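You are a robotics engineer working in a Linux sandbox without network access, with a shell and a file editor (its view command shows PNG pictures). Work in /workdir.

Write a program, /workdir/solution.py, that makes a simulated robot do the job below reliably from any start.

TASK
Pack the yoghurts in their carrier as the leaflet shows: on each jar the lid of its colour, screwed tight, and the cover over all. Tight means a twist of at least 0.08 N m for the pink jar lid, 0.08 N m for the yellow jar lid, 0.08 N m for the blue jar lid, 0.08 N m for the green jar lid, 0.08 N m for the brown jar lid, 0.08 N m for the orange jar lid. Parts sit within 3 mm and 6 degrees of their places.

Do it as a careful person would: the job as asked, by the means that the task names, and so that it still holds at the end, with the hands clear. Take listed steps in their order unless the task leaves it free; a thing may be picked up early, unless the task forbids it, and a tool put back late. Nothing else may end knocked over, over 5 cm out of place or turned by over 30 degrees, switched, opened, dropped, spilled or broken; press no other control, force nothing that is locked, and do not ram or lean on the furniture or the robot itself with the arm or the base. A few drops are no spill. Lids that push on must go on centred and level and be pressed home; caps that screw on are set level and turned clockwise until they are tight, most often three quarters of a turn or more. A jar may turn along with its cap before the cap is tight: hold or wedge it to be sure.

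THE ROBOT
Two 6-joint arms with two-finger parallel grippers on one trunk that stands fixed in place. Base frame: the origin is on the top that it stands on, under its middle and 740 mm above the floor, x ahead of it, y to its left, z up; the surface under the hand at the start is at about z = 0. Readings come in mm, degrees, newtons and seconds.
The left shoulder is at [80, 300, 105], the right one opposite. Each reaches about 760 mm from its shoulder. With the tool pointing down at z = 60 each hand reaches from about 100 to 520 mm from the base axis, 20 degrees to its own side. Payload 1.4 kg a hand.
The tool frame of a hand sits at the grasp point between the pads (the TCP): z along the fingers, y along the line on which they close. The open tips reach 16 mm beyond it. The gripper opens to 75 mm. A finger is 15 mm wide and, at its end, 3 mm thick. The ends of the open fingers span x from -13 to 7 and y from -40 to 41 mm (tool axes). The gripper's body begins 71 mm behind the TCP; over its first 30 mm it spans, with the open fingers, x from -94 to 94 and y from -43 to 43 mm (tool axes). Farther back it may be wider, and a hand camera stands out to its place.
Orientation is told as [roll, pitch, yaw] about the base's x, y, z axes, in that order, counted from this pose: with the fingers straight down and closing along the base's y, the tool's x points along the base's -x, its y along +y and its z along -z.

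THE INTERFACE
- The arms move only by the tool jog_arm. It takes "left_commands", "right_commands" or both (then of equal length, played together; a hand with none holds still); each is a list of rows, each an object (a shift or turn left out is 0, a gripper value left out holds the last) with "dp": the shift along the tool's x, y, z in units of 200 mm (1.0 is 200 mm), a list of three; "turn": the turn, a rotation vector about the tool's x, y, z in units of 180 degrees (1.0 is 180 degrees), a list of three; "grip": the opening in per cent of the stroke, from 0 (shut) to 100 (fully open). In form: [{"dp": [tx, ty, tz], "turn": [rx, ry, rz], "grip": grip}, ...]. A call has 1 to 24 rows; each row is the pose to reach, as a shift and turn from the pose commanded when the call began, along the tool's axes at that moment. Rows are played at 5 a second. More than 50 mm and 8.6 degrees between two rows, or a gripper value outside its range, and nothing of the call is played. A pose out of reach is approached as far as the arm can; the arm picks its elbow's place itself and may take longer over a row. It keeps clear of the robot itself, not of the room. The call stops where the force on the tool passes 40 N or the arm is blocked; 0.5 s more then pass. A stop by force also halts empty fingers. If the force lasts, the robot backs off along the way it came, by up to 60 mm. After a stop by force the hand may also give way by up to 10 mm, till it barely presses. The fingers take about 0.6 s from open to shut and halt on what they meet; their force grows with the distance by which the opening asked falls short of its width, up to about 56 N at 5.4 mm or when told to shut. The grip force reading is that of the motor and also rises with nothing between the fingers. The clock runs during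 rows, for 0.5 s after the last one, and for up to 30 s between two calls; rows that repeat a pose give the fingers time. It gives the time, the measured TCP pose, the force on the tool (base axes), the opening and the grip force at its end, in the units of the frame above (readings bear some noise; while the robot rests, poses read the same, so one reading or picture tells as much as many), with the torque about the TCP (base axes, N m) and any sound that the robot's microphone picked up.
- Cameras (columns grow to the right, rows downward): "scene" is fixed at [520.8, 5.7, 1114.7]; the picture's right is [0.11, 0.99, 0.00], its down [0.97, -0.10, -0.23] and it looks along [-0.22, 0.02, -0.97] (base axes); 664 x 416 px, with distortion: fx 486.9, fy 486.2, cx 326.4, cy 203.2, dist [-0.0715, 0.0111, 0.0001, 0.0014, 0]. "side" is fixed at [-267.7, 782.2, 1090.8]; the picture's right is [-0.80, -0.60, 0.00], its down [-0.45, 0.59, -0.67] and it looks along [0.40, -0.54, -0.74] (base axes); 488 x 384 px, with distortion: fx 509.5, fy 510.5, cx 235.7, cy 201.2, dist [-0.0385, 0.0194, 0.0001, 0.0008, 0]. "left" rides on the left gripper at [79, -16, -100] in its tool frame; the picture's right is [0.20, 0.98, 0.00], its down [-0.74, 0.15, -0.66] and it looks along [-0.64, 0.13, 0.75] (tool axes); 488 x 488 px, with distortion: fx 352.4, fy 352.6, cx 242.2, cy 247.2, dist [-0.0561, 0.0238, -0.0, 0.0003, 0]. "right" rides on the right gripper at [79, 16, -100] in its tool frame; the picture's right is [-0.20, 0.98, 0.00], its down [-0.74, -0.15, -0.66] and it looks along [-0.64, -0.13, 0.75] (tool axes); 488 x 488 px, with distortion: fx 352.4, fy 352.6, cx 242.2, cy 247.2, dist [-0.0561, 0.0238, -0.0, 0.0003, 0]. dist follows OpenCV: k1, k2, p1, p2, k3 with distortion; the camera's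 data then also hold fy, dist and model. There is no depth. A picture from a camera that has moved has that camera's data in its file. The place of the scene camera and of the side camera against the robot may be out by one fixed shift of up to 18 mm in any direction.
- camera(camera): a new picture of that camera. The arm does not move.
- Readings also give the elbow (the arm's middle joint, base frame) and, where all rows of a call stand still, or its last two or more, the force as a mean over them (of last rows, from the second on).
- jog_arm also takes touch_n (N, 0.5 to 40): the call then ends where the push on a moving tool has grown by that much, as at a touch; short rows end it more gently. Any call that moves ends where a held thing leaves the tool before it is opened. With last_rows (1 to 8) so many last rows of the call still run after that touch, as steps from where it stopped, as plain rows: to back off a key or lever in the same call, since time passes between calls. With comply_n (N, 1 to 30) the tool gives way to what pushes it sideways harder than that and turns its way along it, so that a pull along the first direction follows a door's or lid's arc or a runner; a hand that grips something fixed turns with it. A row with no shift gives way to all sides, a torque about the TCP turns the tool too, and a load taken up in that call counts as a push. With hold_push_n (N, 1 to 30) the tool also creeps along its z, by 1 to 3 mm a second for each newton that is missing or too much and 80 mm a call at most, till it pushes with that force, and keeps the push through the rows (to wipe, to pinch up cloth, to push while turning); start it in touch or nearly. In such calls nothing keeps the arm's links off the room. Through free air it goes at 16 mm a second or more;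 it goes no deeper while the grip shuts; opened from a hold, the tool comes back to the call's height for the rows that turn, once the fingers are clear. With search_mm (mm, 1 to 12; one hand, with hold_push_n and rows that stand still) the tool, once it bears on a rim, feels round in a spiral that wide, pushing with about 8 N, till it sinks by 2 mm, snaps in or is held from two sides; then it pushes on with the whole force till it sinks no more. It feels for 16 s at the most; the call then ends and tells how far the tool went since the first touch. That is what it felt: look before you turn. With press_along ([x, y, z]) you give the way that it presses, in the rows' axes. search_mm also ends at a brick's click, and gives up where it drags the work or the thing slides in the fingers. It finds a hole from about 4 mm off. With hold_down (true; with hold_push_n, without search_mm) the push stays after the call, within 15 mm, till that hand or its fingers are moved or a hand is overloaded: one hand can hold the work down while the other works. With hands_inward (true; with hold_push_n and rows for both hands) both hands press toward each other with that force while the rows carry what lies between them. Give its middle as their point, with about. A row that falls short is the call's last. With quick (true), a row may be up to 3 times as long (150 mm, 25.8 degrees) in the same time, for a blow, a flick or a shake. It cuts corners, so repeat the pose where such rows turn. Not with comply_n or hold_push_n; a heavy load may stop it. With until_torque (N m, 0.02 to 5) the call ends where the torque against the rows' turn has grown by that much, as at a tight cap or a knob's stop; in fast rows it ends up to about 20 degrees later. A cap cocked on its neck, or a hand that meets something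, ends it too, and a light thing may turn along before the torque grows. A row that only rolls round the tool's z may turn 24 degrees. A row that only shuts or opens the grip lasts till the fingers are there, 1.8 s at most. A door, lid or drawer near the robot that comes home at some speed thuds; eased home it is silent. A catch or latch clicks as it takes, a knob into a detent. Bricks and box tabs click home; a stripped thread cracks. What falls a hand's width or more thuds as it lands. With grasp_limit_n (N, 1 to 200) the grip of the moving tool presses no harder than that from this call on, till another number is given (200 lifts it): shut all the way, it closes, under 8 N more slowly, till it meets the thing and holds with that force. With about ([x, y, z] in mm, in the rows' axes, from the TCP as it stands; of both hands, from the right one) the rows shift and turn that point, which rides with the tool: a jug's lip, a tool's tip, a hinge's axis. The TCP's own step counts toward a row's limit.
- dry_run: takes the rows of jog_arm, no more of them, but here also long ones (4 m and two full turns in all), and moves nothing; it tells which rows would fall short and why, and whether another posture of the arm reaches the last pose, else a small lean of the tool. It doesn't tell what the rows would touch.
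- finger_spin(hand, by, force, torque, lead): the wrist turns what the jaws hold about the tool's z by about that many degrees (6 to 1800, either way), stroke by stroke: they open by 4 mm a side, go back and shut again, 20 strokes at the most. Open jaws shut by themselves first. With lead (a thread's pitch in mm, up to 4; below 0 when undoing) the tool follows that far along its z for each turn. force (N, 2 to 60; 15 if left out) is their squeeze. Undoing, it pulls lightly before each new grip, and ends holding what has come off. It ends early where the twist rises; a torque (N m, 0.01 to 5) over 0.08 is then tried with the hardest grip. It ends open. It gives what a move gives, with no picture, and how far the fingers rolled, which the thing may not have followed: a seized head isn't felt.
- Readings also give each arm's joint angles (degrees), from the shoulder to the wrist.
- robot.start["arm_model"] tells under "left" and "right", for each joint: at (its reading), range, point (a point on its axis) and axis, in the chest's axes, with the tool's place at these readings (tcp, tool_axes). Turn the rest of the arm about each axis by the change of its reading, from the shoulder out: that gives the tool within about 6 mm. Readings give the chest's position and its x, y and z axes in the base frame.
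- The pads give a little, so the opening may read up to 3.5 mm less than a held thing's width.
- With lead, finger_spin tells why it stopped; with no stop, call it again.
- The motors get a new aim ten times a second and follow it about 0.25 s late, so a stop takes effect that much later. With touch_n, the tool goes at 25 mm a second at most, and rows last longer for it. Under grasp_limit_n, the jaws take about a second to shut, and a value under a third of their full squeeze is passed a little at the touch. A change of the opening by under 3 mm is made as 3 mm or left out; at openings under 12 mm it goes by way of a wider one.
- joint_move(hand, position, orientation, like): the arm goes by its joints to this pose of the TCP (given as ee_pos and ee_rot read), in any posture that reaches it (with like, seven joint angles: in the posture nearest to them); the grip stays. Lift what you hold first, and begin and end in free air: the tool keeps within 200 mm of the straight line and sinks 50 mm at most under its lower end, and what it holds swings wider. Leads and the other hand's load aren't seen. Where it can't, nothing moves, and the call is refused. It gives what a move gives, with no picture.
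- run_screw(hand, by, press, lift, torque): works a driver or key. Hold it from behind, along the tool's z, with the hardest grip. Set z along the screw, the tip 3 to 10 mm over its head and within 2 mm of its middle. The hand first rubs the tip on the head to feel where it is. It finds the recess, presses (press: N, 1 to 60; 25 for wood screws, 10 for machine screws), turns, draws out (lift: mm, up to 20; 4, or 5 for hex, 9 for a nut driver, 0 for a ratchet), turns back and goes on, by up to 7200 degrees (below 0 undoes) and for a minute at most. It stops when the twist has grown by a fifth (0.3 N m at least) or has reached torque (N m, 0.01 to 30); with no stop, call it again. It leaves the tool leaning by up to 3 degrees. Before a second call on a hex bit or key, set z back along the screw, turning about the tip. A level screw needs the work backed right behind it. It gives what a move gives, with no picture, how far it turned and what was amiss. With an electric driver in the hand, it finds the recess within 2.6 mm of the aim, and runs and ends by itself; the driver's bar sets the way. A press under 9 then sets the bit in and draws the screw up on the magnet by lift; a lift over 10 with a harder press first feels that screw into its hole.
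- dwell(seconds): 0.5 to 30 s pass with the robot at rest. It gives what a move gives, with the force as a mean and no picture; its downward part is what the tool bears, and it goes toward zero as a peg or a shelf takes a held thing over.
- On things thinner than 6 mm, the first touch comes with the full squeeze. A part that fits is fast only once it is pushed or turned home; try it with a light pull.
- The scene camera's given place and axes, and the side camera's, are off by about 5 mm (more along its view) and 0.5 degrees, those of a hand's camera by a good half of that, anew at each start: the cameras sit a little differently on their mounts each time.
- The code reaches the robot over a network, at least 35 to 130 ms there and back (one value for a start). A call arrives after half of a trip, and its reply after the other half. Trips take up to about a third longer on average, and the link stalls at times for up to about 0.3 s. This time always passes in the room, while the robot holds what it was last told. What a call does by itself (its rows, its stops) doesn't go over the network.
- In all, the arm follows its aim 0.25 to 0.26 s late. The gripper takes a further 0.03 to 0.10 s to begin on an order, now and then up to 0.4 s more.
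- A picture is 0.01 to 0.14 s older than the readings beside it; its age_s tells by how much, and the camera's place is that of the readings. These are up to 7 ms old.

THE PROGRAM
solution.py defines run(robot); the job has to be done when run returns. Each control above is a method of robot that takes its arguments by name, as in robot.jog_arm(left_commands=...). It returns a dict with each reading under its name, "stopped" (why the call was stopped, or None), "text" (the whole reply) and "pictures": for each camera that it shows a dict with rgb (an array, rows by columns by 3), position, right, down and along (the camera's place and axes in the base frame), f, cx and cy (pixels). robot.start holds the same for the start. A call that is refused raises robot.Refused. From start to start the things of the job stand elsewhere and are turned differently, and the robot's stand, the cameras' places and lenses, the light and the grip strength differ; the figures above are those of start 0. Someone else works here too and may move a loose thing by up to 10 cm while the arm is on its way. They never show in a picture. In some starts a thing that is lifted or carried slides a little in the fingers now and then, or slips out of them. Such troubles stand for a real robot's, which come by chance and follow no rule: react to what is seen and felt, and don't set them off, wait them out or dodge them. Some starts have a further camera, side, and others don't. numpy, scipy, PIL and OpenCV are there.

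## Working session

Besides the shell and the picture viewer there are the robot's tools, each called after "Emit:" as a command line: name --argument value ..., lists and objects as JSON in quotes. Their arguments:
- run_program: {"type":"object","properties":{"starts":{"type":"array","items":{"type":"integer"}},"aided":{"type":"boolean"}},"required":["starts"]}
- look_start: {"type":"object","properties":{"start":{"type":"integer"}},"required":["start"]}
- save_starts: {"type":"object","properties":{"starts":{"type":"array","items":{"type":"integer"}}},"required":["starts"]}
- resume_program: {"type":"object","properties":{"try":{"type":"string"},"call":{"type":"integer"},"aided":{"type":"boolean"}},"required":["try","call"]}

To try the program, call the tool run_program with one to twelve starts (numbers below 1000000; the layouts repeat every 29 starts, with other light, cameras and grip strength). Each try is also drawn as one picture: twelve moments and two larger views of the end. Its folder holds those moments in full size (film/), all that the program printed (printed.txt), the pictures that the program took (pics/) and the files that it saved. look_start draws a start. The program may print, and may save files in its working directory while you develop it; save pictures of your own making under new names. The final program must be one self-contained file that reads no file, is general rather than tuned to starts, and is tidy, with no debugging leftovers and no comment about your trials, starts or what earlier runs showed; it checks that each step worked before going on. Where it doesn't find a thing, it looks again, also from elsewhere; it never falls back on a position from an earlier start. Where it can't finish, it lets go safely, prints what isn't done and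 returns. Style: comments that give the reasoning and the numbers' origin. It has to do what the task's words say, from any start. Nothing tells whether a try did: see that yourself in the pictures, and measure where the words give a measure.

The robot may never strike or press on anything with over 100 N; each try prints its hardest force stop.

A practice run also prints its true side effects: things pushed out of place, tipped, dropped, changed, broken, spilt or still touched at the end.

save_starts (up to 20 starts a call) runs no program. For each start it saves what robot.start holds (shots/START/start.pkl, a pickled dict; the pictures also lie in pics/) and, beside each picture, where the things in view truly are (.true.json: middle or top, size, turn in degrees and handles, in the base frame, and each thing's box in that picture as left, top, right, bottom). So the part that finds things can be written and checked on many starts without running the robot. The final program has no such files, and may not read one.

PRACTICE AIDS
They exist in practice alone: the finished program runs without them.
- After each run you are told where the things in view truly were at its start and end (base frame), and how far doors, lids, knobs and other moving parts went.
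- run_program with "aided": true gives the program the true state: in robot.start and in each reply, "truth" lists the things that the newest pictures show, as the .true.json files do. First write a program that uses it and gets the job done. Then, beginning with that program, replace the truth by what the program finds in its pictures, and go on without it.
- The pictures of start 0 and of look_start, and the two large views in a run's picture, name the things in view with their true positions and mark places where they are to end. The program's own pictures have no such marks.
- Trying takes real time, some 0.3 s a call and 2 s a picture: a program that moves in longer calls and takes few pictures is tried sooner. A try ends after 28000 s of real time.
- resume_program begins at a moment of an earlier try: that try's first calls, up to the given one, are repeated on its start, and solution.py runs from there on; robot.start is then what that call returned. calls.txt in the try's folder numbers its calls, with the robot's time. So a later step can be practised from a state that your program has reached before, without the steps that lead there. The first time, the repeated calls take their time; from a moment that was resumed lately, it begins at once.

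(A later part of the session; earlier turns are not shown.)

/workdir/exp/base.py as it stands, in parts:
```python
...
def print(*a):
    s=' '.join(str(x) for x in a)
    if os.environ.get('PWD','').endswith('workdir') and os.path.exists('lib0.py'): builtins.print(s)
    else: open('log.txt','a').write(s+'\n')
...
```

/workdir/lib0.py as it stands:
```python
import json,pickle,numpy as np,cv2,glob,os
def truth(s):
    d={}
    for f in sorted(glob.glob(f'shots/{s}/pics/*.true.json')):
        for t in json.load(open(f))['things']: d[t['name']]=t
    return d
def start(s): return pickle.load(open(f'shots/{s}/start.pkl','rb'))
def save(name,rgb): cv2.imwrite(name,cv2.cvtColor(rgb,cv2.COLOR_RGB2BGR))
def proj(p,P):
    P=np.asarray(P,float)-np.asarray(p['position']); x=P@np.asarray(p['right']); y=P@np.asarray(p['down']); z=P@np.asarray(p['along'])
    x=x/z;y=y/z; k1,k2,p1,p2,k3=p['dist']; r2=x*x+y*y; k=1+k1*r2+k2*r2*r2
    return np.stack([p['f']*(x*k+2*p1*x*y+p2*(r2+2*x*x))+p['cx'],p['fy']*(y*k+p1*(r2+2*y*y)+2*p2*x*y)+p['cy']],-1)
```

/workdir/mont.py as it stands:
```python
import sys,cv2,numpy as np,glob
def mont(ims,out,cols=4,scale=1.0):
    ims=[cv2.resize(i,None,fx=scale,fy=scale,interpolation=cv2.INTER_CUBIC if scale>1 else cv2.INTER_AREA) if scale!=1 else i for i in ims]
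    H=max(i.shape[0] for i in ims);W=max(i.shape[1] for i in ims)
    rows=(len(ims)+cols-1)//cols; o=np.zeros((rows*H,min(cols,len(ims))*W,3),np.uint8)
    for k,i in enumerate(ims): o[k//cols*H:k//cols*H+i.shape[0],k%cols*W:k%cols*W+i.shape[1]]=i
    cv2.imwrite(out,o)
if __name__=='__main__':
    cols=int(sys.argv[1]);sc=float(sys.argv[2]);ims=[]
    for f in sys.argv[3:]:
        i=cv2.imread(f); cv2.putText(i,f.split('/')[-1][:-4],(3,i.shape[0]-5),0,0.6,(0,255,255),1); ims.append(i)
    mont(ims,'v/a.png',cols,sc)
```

```bash
cd /workdir; ls; ls runs; wc -l exp/*.py lib0.py mont.py; cat exp/base.py
```

```text
cal.pkl
exp
lib0.py
mont.py
pics
runs
shots
solution.py
start0
t1.py
t2.py
t3.py
t4.py
t5.py
v
003_start0
004_start0
004_start16
005_start16
006_start16
007_start16
008_start16
009_start1
010_start1
   85 exp/base.py
   49 exp/cal0.py
   13 exp/e1.py
   30 exp/e2.py
   10 exp/e3.py
   17 exp/e4.py
   38 exp/e5.py
   51 exp/vis0.py
   12 lib0.py
   12 mont.py
  317 total
import numpy as np, pickle, cv2, time, os
from scipy.spatial.transform import Rotation as Rot
np.set_printoptions(precision=2,suppress=True,linewidth=200)
R0=np.diag([-1.,1,-1])
def Rx(a): a=np.radians(a);c,s=np.cos(a),np.sin(a);return np.array([[1,0,0],[0,c,-s],[0,s,c]])
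def Ry(a): a=np.radians(a);c,s=np.cos(a),np.sin(a);return np.array([[c,0,s],[0,1,0],[-s,0,c]])
def Rz(a): a=np.radians(a);c,s=np.cos(a),np.sin(a);return np.array([[c,-s,0],[s,c,0],[0,0,1]])
def T(R=np.eye(3),p=(0,0,0)):
    M=np.eye(4);M[:3,:3]=R;M[:3,3]=p;return M
def inv(M): return T(M[:3,:3].T,-M[:3,:3].T@M[:3,3])
def pose(p,rpy): return T(Rot.from_euler('xyz',rpy,degrees=True).as_matrix()@R0,p)
def rpy(M): return Rot.from_matrix(M[:3,:3]@R0).as_euler('xyz',degrees=True)
def rv(R): return np.degrees(Rot.from_matrix(R[:3,:3]).as_rotvec())
SIDE={'left':1,'right':-1}
LO=np.array([-148,-88,2,-88,-88,-118.]);HI=np.array([148,118,175,88,88,118.])
def fk(h,q,links=False):
    R=Rz(q[0]); p0=np.array([60.,300*SIDE[h],105]); p1=p0+R@[20,0,0]
    p2=p1+R@Ry(q[1])@[0,0,264]; p3=p2+R@Ry(q[1]+q[2]-13.76)@[0,0,252.25]
    Rw=R@Ry(q[1]+q[2]+q[3]-180); p4=p3+Rw@[0,0,-74]
    Rt=Rw@Rx(q[4])@Rz(q[5])@R0
    M=T(Rt,p4+Rt@[44,0,166.3])
    return (M,[p0,p1,p2,p3,p4],[np.array([0,0,1.]),R[:,1],R[:,1],R[:,1],Rw[:,0],-Rt[:,2]]) if links else M
def ik(h,M):
    W=M[:3,3]-M[:3,:3]@[44,0,166.3]-[60,300*SIDE[h],105]
    q0=np.degrees(np.arctan2(W[1],W[0]))
    a,b,c=Rot.from_matrix(Rz(-q0)@M[:3,:3]@R0).as_euler('YXZ',degrees=True)
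    r=np.hypot(W[0],W[1])-20+74*np.sin(np.radians(a)); z=W[2]+74*np.cos(np.radians(a))
    cs=(r*r+z*z-264**2-252.25**2)/(2*264*252.25)
    if abs(cs)>1: return None
    e=np.arccos(cs); q1=np.degrees(np.arctan2(r,z)-np.arctan2(252.25*np.sin(e),264+252.25*np.cos(e)))
    q2=np.degrees(e)+13.76
    return np.array([q0,q1,q2,a+180-q1-q2,b,c])
def ok(q,m=2): return q is not None and (q>LO+m).all() and (q<HI-m).all()
def readq(h,r):
    a=r[h+'_joint angles'];s=SIDE[h]
    return np.array([-s*a[0],a[1],a[3],a[4],s*(a[5]-90),s*a[6]])
def campose(p): return T(np.array([p['right'],p['down'],p['along']]).T,p['position'])
class Bot:
    def __init__(s,robot):
        s.robot=robot;s.r=robot.start;s.cmd={h:s.meas(h) for h in SIDE};s.log=[]
    def meas(s,h): return pose(s.r[h+'_ee_pos'],s.r[h+'_ee_rot'])
    def note(s,h,tag=''):
        r=s.r;d=inv(s.cmd[h])@s.meas(h)
        print(tag,'t%.1f'%r['time'],'p',np.array(r[h+'_ee_pos']),np.array(r[h+'_ee_rot']),'lag',s.meas(h)[:3,3]-s.cmd[h][:3,3],rv(d),'F',np.array(r[h+'_ft_force']),'Q',np.array(r[h+'_wrist_torque']),'w',r[h+'_gripper_width'],r[h+'_grasp_force'],r['stopped'] or '',{k:v for k,v in r.items() if not k.startswith(('left_','right_','chest','left joints','right joints')) and k not in('stopped','text','time','truth','pictures','arm_model')} or '')
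    def rows(s,h,poses,grip=None,**kw):
        for i in range(0,len(poses),24):
            rows=[]
            for M in poses[i:i+24]:
                d=inv(s.cmd[h])@M; row={'dp':list(d[:3,3]/200),'turn':list(rv(d)/180)}
                if grip is not None: row['grip']=grip
                rows.append(row)
            s.r=s.robot.jog_arm(**{h+'_commands':rows},**kw); s.cmd[h]=M
            if s.r['stopped']: s.cmd[h]=s.meas(h); break
        return s.r
    def line(s,h,M,step=30,ang=7,hold=0,**kw):
        A=s.cmd[h];d=inv(A)@M;w=rv(d)
        n=int(max(1,np.ceil(np.linalg.norm(d[:3,3])/step),np.ceil(np.linalg.norm(w)/ang)))
        return s.rows(h,[A@T(Rot.from_rotvec(w*k/n,degrees=True).as_matrix(),d[:3,3]*k/n) for k in range(1,n+1)]+[M]*hold,**kw)
    def joint(s,h,M,**kw):
        a=ik(h,s.cmd[h]);b=ik(h,M); assert ok(b,0),(b,M)
        for n in range(1,100):
            P=[fk(h,a+(b-a)*k/n) for k in range(n+1)]
            if all(np.linalg.norm(P[k][:3,3]-P[k+1][:3,3])<42 and np.linalg.norm(rv(inv(P[k])@P[k+1]))<8 for k in range(n)): break
        return s.rows(h,P[1:],**kw)
    def jm(s,h,M):
        s.r=s.robot.joint_move(hand=h,position=list(M[:3,3]),orientation=list(rpy(M))); s.cmd[h]=M; return s.r
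    def grip(s,h,g,n=1,**kw): return s.rows(h,[s.cmd[h]]*n,grip=g,**kw)
    def pic(s,c,tag=''):
        r=s.robot.camera(camera=c);p=r['pictures'][c]
        s.log.append(dict(cam=c,tag=tag,pic=p,r={k:v for k,v in s.r.items() if k not in('pictures','text')},cmd=dict(s.cmd),truth=r.get('truth')))
        return p
    def dump(s): pickle.dump(s.log,open('log.pkl','wb'))
def radial(h,p,pitch=0,roll=0,lean=0):
    """tool over p, azimuth measured from the arm's plane; pitch<0 points outward"""
    az=np.degrees(np.arctan2(p[1]-300*SIDE[h],p[0]-60))
    return T(Rz(az)@Ry(pitch)@Rx(lean)@Rz(roll)@R0,p)
import builtins
_LOG=[]
def print(*a):
    s=' '.join(str(x) for x in a)
    if os.environ.get('PWD','').endswith('workdir') and os.path.exists('lib0.py'): builtins.print(s)
    else: open('log.txt','a').write(s+'\n')
def aim(h,target,dist,pitch,roll=0,lean=0,off=(0,0)):
    """tool pose whose TCP stands dist behind target along the tool's z"""
    M=radial(h,np.asarray(target,float),pitch,roll,lean); return M@T(p=[off[0],off[1],-dist])
```

```bash
cd /workdir; cat exp/vis0.py exp/cal0.py exp/e5.py lib0.py mont.py
```

```text
from scipy.optimize import least_squares
from scipy import ndimage as ndi
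def project(p,C,P):
    Q=(np.asarray(P,float)-C[:3,3])@C[:3,:3]; z=np.maximum(Q[...,2],1); x=Q[...,0]/z;y=Q[...,1]/z
    k1,k2,p1,p2,_=p['dist']; r2=np.minimum(x*x+y*y,2); k=1+k1*r2+k2*r2*r2
    return np.stack([p['f']*(x*k+2*p1*x*y+p2*(r2+2*x*x))+p['cx'],p['fy']*(y*k+p1*(r2+2*y*y)+2*p2*x*y)+p['cy']],-1)
def rays(p,uv):
    K=np.array([[p['f'],0,p['cx']],[0,p['fy'],p['cy']],[0,0,1]])
    n=cv2.undistortPoints(np.asarray(uv,float).reshape(-1,1,2),K,np.asarray(p['dist'])).reshape(-1,2)
    return np.c_[n,np.ones(len(n))]
def samp(im,uv): return cv2.remap(im,uv[...,0].astype(np.float32),uv[...,1].astype(np.float32),cv2.INTER_LINEAR,borderMode=cv2.BORDER_REPLICATE)
def tw(x): return T(Rot.from_rotvec(x[3:6],degrees=True).as_matrix(),x[:3])
def rect(cx,cy,a,b,z,n=6):
    P=[];N=[]
    for nx,ny in((1,0),(-1,0),(0,1),(0,-1)):
        for t in np.linspace(-.8,.8,n):
            P.append([cx+nx*a/2+abs(ny)*t*a/2,cy+ny*b/2+abs(nx)*t*b/2,z]);N.append([nx,ny,0])
    return np.array(P),np.array(N,float)
def carrier_model(px=76,py=80,w=52.2,A=224,B=152):
    P=[];N=[]
    for i in(-1,0,1):
        for j in(-.5,.5):
            a,b=rect(i*px,j*py,w,w,18);P.append(a);N.append(b)
    a,b=rect(0,0,A,B,18,14);P.append(a);N.append(-b)
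    return np.vstack(P),np.vstack(N)
def edges(p,C,P,N,g,rng):
    uv=project(p,C,P); t=project(p,C,P+np.cross(N,[0,0,1]))-uv; n=np.c_[t[:,1],-t[:,0]]; n/=np.linalg.norm(n,axis=1)[:,None]
    n*=np.sign(((project(p,C,P+N)-uv)*n).sum(1))[:,None]
    s=np.arange(-rng-1,rng+1.1,.5); v=samp(g,uv[:,None]+s[None,:,None]*n[:,None])
    d=v[:,4:]-v[:,:-4]; k=d[:,1:-1].argmax(1)+1; i=np.arange(len(P)); a,b,c=d[i,k-1],d[i,k],d[i,k+1]
    off=s[2:-2][k]+np.clip(.25*(a-c)/np.minimum(a-2*b+c,-1e-6),-.5,.5)
    H,W=g.shape; good=(b>6)&(uv[:,0]>3)&(uv[:,0]<W-4)&(uv[:,1]>3)&(uv[:,1]<H-4)&(v.min(1)>0)
    return uv+off[:,None]*n,n,good
def fit_carrier(p,C,model=None):
    """C: camera in the carrier's frame"""
    P,N=model or carrier_model()
    rgb=p['rgb'].astype(np.float32); g=cv2.GaussianBlur(rgb.min(2),(0,0),.7)
    u,v=np.meshgrid(np.arange(-190,191,2.),np.arange(-150,151,2.))
    tu,tv=u[30:-30,30:-30],v[30:-30,30:-30]
    tem=((abs(tu)<112)&(abs(tv)<76)&~((abs((tu+38)%76-38)<26)&(abs(abs(tv)-40)<26))).astype(np.float32); tem-=tem.mean()
    best=None
    for a in range(-6,7,2):
        C1=T(Rz(a))@C; uv=project(p,C1,np.stack([u,v,0*u+18],-1)); im=samp(g,uv); m=(uv.min(-1)>0)&(uv.max(-1)<487); im=np.where(m,im-im[m].mean(),0).astype(np.float32)
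        sc=cv2.matchTemplate(im,tem,cv2.TM_CCORR); _,mx,_,l=cv2.minMaxLoc(sc)
        if best is None or mx>best[0]: best=(mx,T(p=[60-2*l[0],60-2*l[1],0])@C1)
    C=best[1]
    for rng in (14,10,6,4,2,2):
        e,n,good=edges(p,C,P,N,g,rng)
        f=lambda x:((project(p,tw(x)@C,P)-e)*n).sum(1)[good]
        r=least_squares(f,np.zeros(6),loss='cauchy',f_scale=rng/6); C=tw(r.x)@C
    return C,e,n,good,r.fun
SIG=np.r_[[2.]*6,[3.]*3,[.4]*3]
class CBot(Bot):
    def __init__(s,robot):
        super().__init__(robot); s.th={h:np.zeros(12) for h in SIDE}; s.truth={t['name']:t for t in robot.start.get('truth',[])}
    def pic(s,c,tag=''):
        p=super().pic(c,tag); s.log[-1]['th']={h:s.th[h].copy() for h in SIDE}
        for t in s.log[-1]['truth'] or []: s.truth[t['name']]=t
        return p
    def tp(s,name): t=s.truth[name]; return T(Rz(t['yaw']),t['centre'])
    def tool(s,h): return fk(h,ik(h,s.meas(h))+s.th[h][:6])
    def cam(s,h,p): return s.tool(h)@tw(s.th[h][6:])@inv(s.meas(h))@campose(p)
    def tocmd(s,h,M): return fk(h,ik(h,M)-s.th[h][:6])
    def go(s,h,M,**kw): return s.joint(h,s.tocmd(h,M),**kw)
    def gol(s,h,M,**kw): return s.line(h,s.tocmd(h,M),**kw)
    def err(s,h,M): A=s.tool(h); return np.r_[A[:3,3]-M[:3,3],rv(A@inv(M))]
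    def servo(s,h,M,n=5,tol=.4,gain=1.,verbose=True):
        for k in range(n):
            e=s.err(h,M)
            if verbose: print('   servo',e,ik(h,s.cmd[h])-ik(h,s.meas(h)))
            if np.linalg.norm(e[:3])<tol and np.linalg.norm(e[3:])<.5: break
            s.line(h,fk(h,ik(h,s.cmd[h])+gain*(ik(h,M)-ik(h,s.tool(h)))))
    def rel(s,h,M,**kw): return s.line(h,fk(h,ik(h,s.cmd[h])+ik(h,M)-ik(h,s.tool(h))),**kw)
    def sn(s,h,tag=''):
        A=s.tool(h); r=s.r
        print(tag,'t%.1f'%r['time'],'true',A[:3,3],rpy(A),'lag',s.meas(h)[:3,3]-s.cmd[h][:3,3],'F',np.array(r[h+'_ft_force']),'Q',np.array(r[h+'_wrist_torque']),'w',r[h+'_gripper_width'],r[h+'_grasp_force'],r['stopped'] or '',{k:v for k,v in r.items() if not k.startswith(('left_','right_','chest','left joints','right joints')) and k not in('stopped','text','time','truth','pictures','arm_model')} or '')
    def calibrate(s,h):
        D=[]
        for k,(back,z,pi,ro,le) in enumerate([(60,190,-15,0,0),(20,150,-10,90,0),(50,170,-15,30,15),(50,170,-15,-30,-15),(20,150,-10,-90,0)]):
            c=s.tp('yoghurt carrier')[:3,3]; M=radial(h,c*[1,1,0]+[0,0,z],pi,ro,le)
            d=M[:3,:3]@[-.38,.05*SIDE[h],.92]; cam=(M@[79,-16*SIDE[h],-100,1])[:3]; hit=cam+d*(48-cam[2])/d[2]; M[:2,3]+=c[:2]-hit[:2]
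            if not ok(ik(h,M),4): print('skip view',k); continue
            s.go(h,M,); p=s.pic(h,'carrier'); Tc=s.tp('yoghurt carrier')
            C,e,n,good,res=fit_carrier(p,inv(Tc)@s.cam(h,p))
            if np.median(abs(res))>.3: print('bad view'); continue
            D.append((ik(h,s.meas(h)),Tc@C@inv(campose(p))@s.meas(h)))
            def f(z):
                x=z*SIG;o=[]
                for q,B in D:
                    A=fk(h,q+x[:6])@tw(x[6:]); o.append(np.r_[(B[:3,3]-A[:3,3])/.5,rv(B@inv(A))/.15])
                return np.r_[np.ravel(o),z]
            r=least_squares(f,np.zeros(12)); s.th[h]=r.x*SIG
        print(h,'cal',s.th[h].round(2).tolist(),np.sqrt(np.mean(r.fun[:-12]**2)))
    def homes(s):
        for h in SIDE: s.line(h,pose([397,296*SIDE[h],150],[0,-3,0])); s.jm(h,pose([380,296*SIDE[h],190],[0,-15,0]))
    def over(s,h,p,z=175):
        for pi in (-10,-15,-20,-25,-30,-35,-40):
            M=radial(h,np.array([p[0],p[1],z]),pi)
            if ok(ik(h,M),6): return s.go(h,M)
def grasp(az,pitch,p): return T(Rz(az)@Ry(pitch)@R0,p)
def run(robot):
    b=CBot(robot) if 'right_ee_pos' in robot.start else None
    h='right'; b.th[h]=np.array([-0.08, 0.2, -0.16, 0.73, 0.07, 1.45, -0.08, -1.34, 0.97, -0.0, -0.25, -0.04])
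    b.jm(h,radial(h,np.array([300,-100,160.]),-20)); b.pic('scene')
    rng=np.random.default_rng(0); M0=b.cmd[h]
    def lag(tag): print(tag,b.meas(h)[:3,3]-b.cmd[h][:3,3],ik(h,b.cmd[h])-ik(h,b.meas(h)))
    for k in range(3):
        b.line(h,T(p=rng.uniform(-25,25,3))@M0); lag('move')
        for n in (1,5): b.rows(h,[b.cmd[h]]*n); lag('  still')
        q=ik(h,b.cmd[h]); amp=np.array([.7,1.2,1.2,1.2,1.2,1.2])
        b.rows(h,[fk(h,q+amp*a) for a in (1,1,-.8,-.8,.6,.6,-.45,-.45,.3,.3,-.2,-.2,0)]); lag('  dither')
    for k in range(8): b.line(h,T(p=[0,0,-2])@b.cmd[h]); lag('step')
    for k in range(5): b.line(h,T(p=[.7,0,0])@b.cmd[h]); lag('xstep')
    Ld=b.tp('blue jar lid')[:3,3]
    def lidgrasp(az,pitch,c): return grasp(az,pitch,c+[0,0,-3])@T(p=[-1,0,-14])
    az0=np.degrees(np.arctan2(Ld[1]+300,Ld[0]-60)); G=lidgrasp(az0,-20,Ld)
    b.go(h,T(p=[0,0,70])@G); b.pic(h,'lid'); b.rel(h,T(p=[0,0,25])@G); b.pic(h,'lid'); b.rel(h,G); b.servo(h,G,3,1); b.pic(h,'lid')
    b.grip(h,0,grasp_limit_n=15); b.sn(h,'shut'); b.pic(h,'lidshut'); H=inv(b.tool(h))@T(Rz(az0),Ld); print('H',H[:3,3])
    b.gol(h,T(p=[0,0,110])@G); b.pic(h,'lidheld')
    c=np.array([402,-50,0.]); azr=np.degrees(np.arctan2(c[1]+300,c[0]-60))
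    at=lambda az,z:T(Rz(az),c+[0,0,z])@inv(H)
    a0=azr+45
    b.go(h,at(a0,135)); b.pic(h,'lidabove'); b.rel(h,at(a0,115)); b.pic(h,'lidabove'); b.rel(h,at(a0,106)); b.servo(h,at(a0,106),3,1);b.pic(h,'lidabove')
    for k in range(7):
        b.line(h,T(p=[0,0,-3])@b.cmd[h],hold=1); b.sn(h,'down'); print('      lid',(b.tool(h)@H)[:3,3])
    b.pic(h,'lidon'); print(b.truth['blue jar lid'])
    pickle.dump((H,b.cmd),open('H.pkl','wb'))
    for stroke in range(6):
        for part in range(2):
            A=b.cmd[h]; b.rows(h,[T(p=c)@T(Rz(-7.5*k))@T(p=-c)@A for k in range(1,7)],until_torque=.15); b.sn(h,'turn'); print('      lid',(b.tool(h)@H)[:3,3])
            if b.r['stopped']: break
        stop=b.r['stopped']; b.pic(h,'turned'); print(b.truth['blue jar lid'],b.truth['green yoghurt jar']['yaw'],b.truth['yoghurt carrier']['centre'])
        if stop: break
        z=(b.tool(h)@H)[2,3]; azn=a0-90
        b.gol(h,at(azn,z+1)); b.grip(h,80); b.rows(h,[b.tocmd(h,at(azn+7.5*k,z+1)) for k in range(1,13)]); b.servo(h,at(a0,z),2,1,verbose=False); b.grip(h,0); b.sn(h,'regrip')
        b.line(h,T(p=[0,0,-4])@b.cmd[h])
    b.grip(h,80); b.gol(h,T(p=[0,0,60])@b.tool(h)); b.pic(h,'done'); print(b.truth['blue jar lid'])
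    b.dump()
import json,pickle,numpy as np,cv2,glob,os
def truth(s):
    d={}
    for f in sorted(glob.glob(f'shots/{s}/pics/*.true.json')):
        for t in json.load(open(f))['things']: d[t['name']]=t
    return d
def start(s): return pickle.load(open(f'shots/{s}/start.pkl','rb'))
def save(name,rgb): cv2.imwrite(name,cv2.cvtColor(rgb,cv2.COLOR_RGB2BGR))
def proj(p,P):
    P=np.asarray(P,float)-np.asarray(p['position']); x=P@np.asarray(p['right']); y=P@np.asarray(p['down']); z=P@np.asarray(p['along'])
    x=x/z;y=y/z; k1,k2,p1,p2,k3=p['dist']; r2=x*x+y*y; k=1+k1*r2+k2*r2*r2
    return np.stack([p['f']*(x*k+2*p1*x*y+p2*(r2+2*x*x))+p['cx'],p['fy']*(y*k+p1*(r2+2*y*y)+2*p2*x*y)+p['cy']],-1)
import sys,cv2,numpy as np,glob
def mont(ims,out,cols=4,scale=1.0):
    ims=[cv2.resize(i,None,fx=scale,fy=scale,interpolation=cv2.INTER_CUBIC if scale>1 else cv2.INTER_AREA) if scale!=1 else i for i in ims]
    H=max(i.shape[0] for i in ims);W=max(i.shape[1] for i in ims)
    rows=(len(ims)+cols-1)//cols; o=np.zeros((rows*H,min(cols,len(ims))*W,3),np.uint8)
    for k,i in enumerate(ims): o[k//cols*H:k//cols*H+i.shape[0],k%cols*W:k%cols*W+i.shape[1]]=i
    cv2.imwrite(out,o)
if __name__=='__main__':
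    cols=int(sys.argv[1]);sc=float(sys.argv[2]);ims=[]
    for f in sys.argv[3:]:
        i=cv2.imread(f); cv2.putText(i,f.split('/')[-1][:-4],(3,i.shape[0]-5),0,0.6,(0,255,255),1); ims.append(i)
    mont(ims,'v/a.png',cols,sc)
```

```bash
cd /workdir; ls start0/pics runs/010_start1 runs/010_start1/pics; python3 -c "
from lib0 import *
import json
t=truth(0)
for k,v in t.items(): print(k,v)
print(json.load(open('shots/0/pics/'+sorted(os.listdir('shots/0/pics'))[0])) if 0 else os.listdir('shots/0/pics'))
s=start(0); print(s.keys()); print({k:(v if k!='rgb' else v.shape) for k,v in s['pictures']['left'].items()})
"
```

```text
runs/010_start1:
H.pkl
calls.txt
film
film.png
log.pkl
log.txt
pics
printed.txt
solution.py

runs/010_start1/pics:
077_scene.json
077_scene.png
109_right.json
109_right.png
111_right.json
111_right.png
113_right.json
113_right.png
115_right.json
115_right.png
118_right.json
118_right.png
120_right.json
120_right.png
122_right.json
122_right.png
128_right.json
128_right.png
137_right.json
137_right.png
140_right.json
140_right.png
152_right.json
152_right.png
164_right.json
164_right.png
176_right.json
176_right.png
186_right.json
186_right.png
195_right.json
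195_right.png
198_right.json
198_right.png

start0/pics:
000_left.json
000_left.png
000_right.json
000_right.png
000_scene.json
000_scene.png
000_side.json
000_side.png
yoghurt carrier {'name': 'yoghurt carrier', 'centre': [362.0, 26.0, 30.0], 'size': [236.0, 164.0, 36.0], 'yaw': -90.0, 'tilt': 0, 'foot_top_z': [12.0, 48.0], 'box': [180, 162, 262, 233]}
pink yoghurt jar {'name': 'pink yoghurt jar', 'centre': [169.0, 322.0, 43.0], 'size': [50.0, 50.0, 75.0], 'yaw': 52.0, 'tilt': 14, 'foot_top_z': [-2.0, 87.0], 'box': [187, 291, 214, 321]}
yellow yoghurt jar {'name': 'yellow yoghurt jar', 'centre': [478.0, -174.0, 50.0], 'size': [50.0, 50.0, 75.0], 'yaw': 127.0, 'tilt': 0, 'foot_top_z': [12.0, 87.0], 'box': [217, 128, 233, 152]}
blue yoghurt jar {'name': 'blue yoghurt jar', 'centre': [310.0, 271.0, 50.0], 'size': [50.0, 50.0, 75.0], 'yaw': 176.0, 'tilt': 0, 'foot_top_z': [12.0, 87.0], 'box': [156, 245, 184, 278]}
green yoghurt jar {'name': 'green yoghurt jar', 'centre': [499.0, -368.0, 50.0], 'size': [50.0, 50.0, 75.0], 'yaw': -64.0, 'tilt': 0, 'foot_top_z': [12.0, 87.0], 'box': [248, 95, 264, 120]}
brown yoghurt jar {'name': 'brown yoghurt jar', 'centre': [215.0, 80.0, 50.0], 'size': [50.0, 50.0, 75.0], 'yaw': -50.0, 'tilt': 0, 'foot_top_z': [12.0, 87.0], 'box': [236, 216, 256, 246]}
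orange yoghurt jar {'name': 'orange yoghurt jar', 'centre': [323.0, -361.0, 50.0], 'size': [50.0, 50.0, 75.0], 'yaw': -173.0, 'tilt': 0, 'foot_top_z': [12.0, 87.0], 'box': [289, 116, 310, 143]}
carrier cover {'name': 'carrier cover', 'centre': [442.0, 298.0, 56.0], 'size': [232.0, 160.0, 88.0], 'yaw': -90.0, 'tilt': 0, 'foot_top_z': [12.0, 100.0], 'box': [68, 205, 179, 296]}
pink jar lid {'name': 'pink jar lid', 'centre': [525.0, -68.0, 20.0], 'size': [48.0, 48.0, 16.0], 'yaw': 156.0, 'tilt': 0, 'foot_top_z': [12.0, 28.0], 'box': [185, 152, 201, 166]}
yellow jar lid {'name': 'yellow jar lid', 'centre': [209.0, -351.0, 20.0], 'size': [48.0, 48.0, 16.0], 'yaw': -108.0, 'tilt': 0, 'foot_top_z': [12.0, 28.0], 'box': [320, 144, 336, 159]}
blue jar lid {'name': 'blue jar lid', 'centre': [203.0, -219.0, 20.0], 'size': [48.0, 48.0, 16.0], 'yaw': -150.0, 'tilt': 0, 'foot_top_z': [12.0, 28.0], 'box': [299, 169, 316, 183]}
green jar lid {'name': 'green jar lid', 'centre': [553.0, -279.0, 16.0], 'size': [48.0, 48.0, 16.0], 'yaw': 76.0, 'tilt': 22, 'foot_top_z': [-2.0, 35.0], 'box': [220, 117, 234, 128]}
brown jar lid {'name': 'brown jar lid', 'centre': [392.0, -137.0, 20.0], 'size': [48.0, 48.0, 16.0], 'yaw': -3.0, 'tilt': 0, 'foot_top_z': [12.0, 28.0], 'box': [232, 158, 248, 172]}
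orange jar lid {'name': 'orange jar lid', 'centre': [226.0, -66.0, 20.0], 'size': [48.0, 48.0, 16.0], 'yaw': 117.0, 'tilt': 0, 'foot_top_z': [12.0, 28.0], 'box': [264, 195, 282, 211]}
yoghurt leaflet {'name': 'yoghurt leaflet', 'centre': [682.0, 246.0, 133.0], 'size': [420.0, 193.0, 265.0], 'yaw': -90.0, 'tilt': 0, 'foot_top_z': [0.0, 265.0], 'box': [-17, 84, 145, 265]}
jar board {'name': 'jar board', 'centre': [372.0, 26.0, 6.0], 'size': [800.0, 340.0, 12.0], 'yaw': -90.0, 'tilt': 0, 'foot_top_z': [0.0, 12.0], 'box': [66, 111, 327, 338]}
['000_scene.png', '000_left.json', '000_left.png', '000_side.true.json', '000_scene.json', '000_scene.true.json', '000_right.true.json', '000_right.png', '000_left.true.json', '000_side.json', '000_right.json', '000_side.png']
dict_keys(['stopped', 'text', 'time', 'left_ee_pos', 'left_ee_rot', 'left_ft_force', 'left_wrist_torque', 'left_gripper_width', 'left_grasp_force', 'left_joint angles', 'left_elbow', 'right_ee_pos', 'right_ee_rot', 'right_ft_force', 'right_wrist_torque', 'right_gripper_width', 'right_grasp_force', 'right_joint angles', 'right_elbow', 'chest position', 'chest axes', 'pictures', 'arm_model'])
{'position': array([319.7, 281.1, 216.6]), 'right': array([-0.2026,  0.9792, -0.0041]), 'down': array([0.7468, 0.1572, 0.6461]), 'along': array([ 0.6334,  0.1279, -0.7632]), 'f': 352.4, 'cx': 242.2, 'cy': 247.2, 'fy': 352.6, 'dist': array([-0.0561,  0.0238, -0.    ,  0.0003,  0.    ]), 'model': 'radial', 'age_s': 0.095, 'rgb': (488, 488, 3)}
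```

View /workdir/start0/pics/000_scene.png

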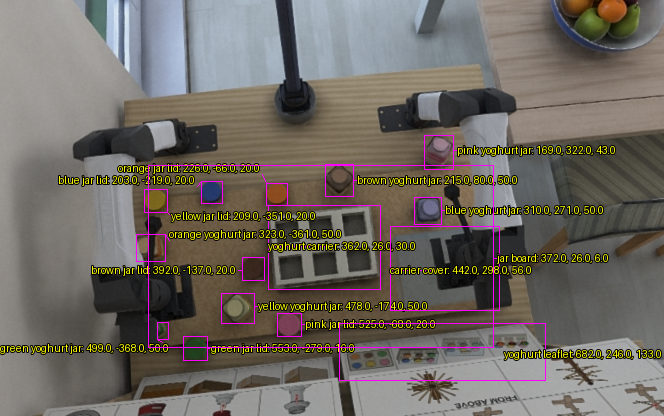

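```bash
cd /workdir; python3 mont.py 4 0.8 runs/010_start1/pics/{109,111,113,115,118,120,122,128,137,140,195,198}_right.png; cp v/a.png v/b.png; ls runs/005_start16/pics/*.png | wc -l;  ls runs/005_start16/pics/*.png | tail -32 | tr '\n' ' '
```

```text
43
runs/005_start16/pics/023_left.png runs/005_start16/pics/025_left.png runs/005_start16/pics/027_left.png runs/005_start16/pics/029_left.png runs/005_start16/pics/032_left.png runs/005_start16/pics/034_left.png runs/005_start16/pics/036_left.png runs/005_start16/pics/040_right.png runs/005_start16/pics/042_right.png runs/005_start16/pics/045_right.png runs/005_start16/pics/047_right.png runs/005_start16/pics/049_right.png runs/005_start16/pics/051_right.png runs/005_start16/pics/054_right.png runs/005_start16/pics/056_right.png runs/005_start16/pics/058_right.png runs/005_start16/pics/061_right.png runs/005_start16/pics/063_right.png runs/005_start16/pics/065_right.png runs/005_start16/pics/067_right.png runs/005_start16/pics/070_right.png runs/005_start16/pics/075_left.png runs/005_start16/pics/079_left.png runs/005_start16/pics/085_left.png runs/005_start16/pics/089_left.png runs/005_start16/pics/095_right.png runs/005_start16/pics/100_right.png runs/005_start16/pics/105_right.png runs/005_start16/pics/109_right.png runs/005_start16/pics/114_right.png runs/005_start16/pics/118_right.png runs/005_start16/pics/123_right.png 
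```

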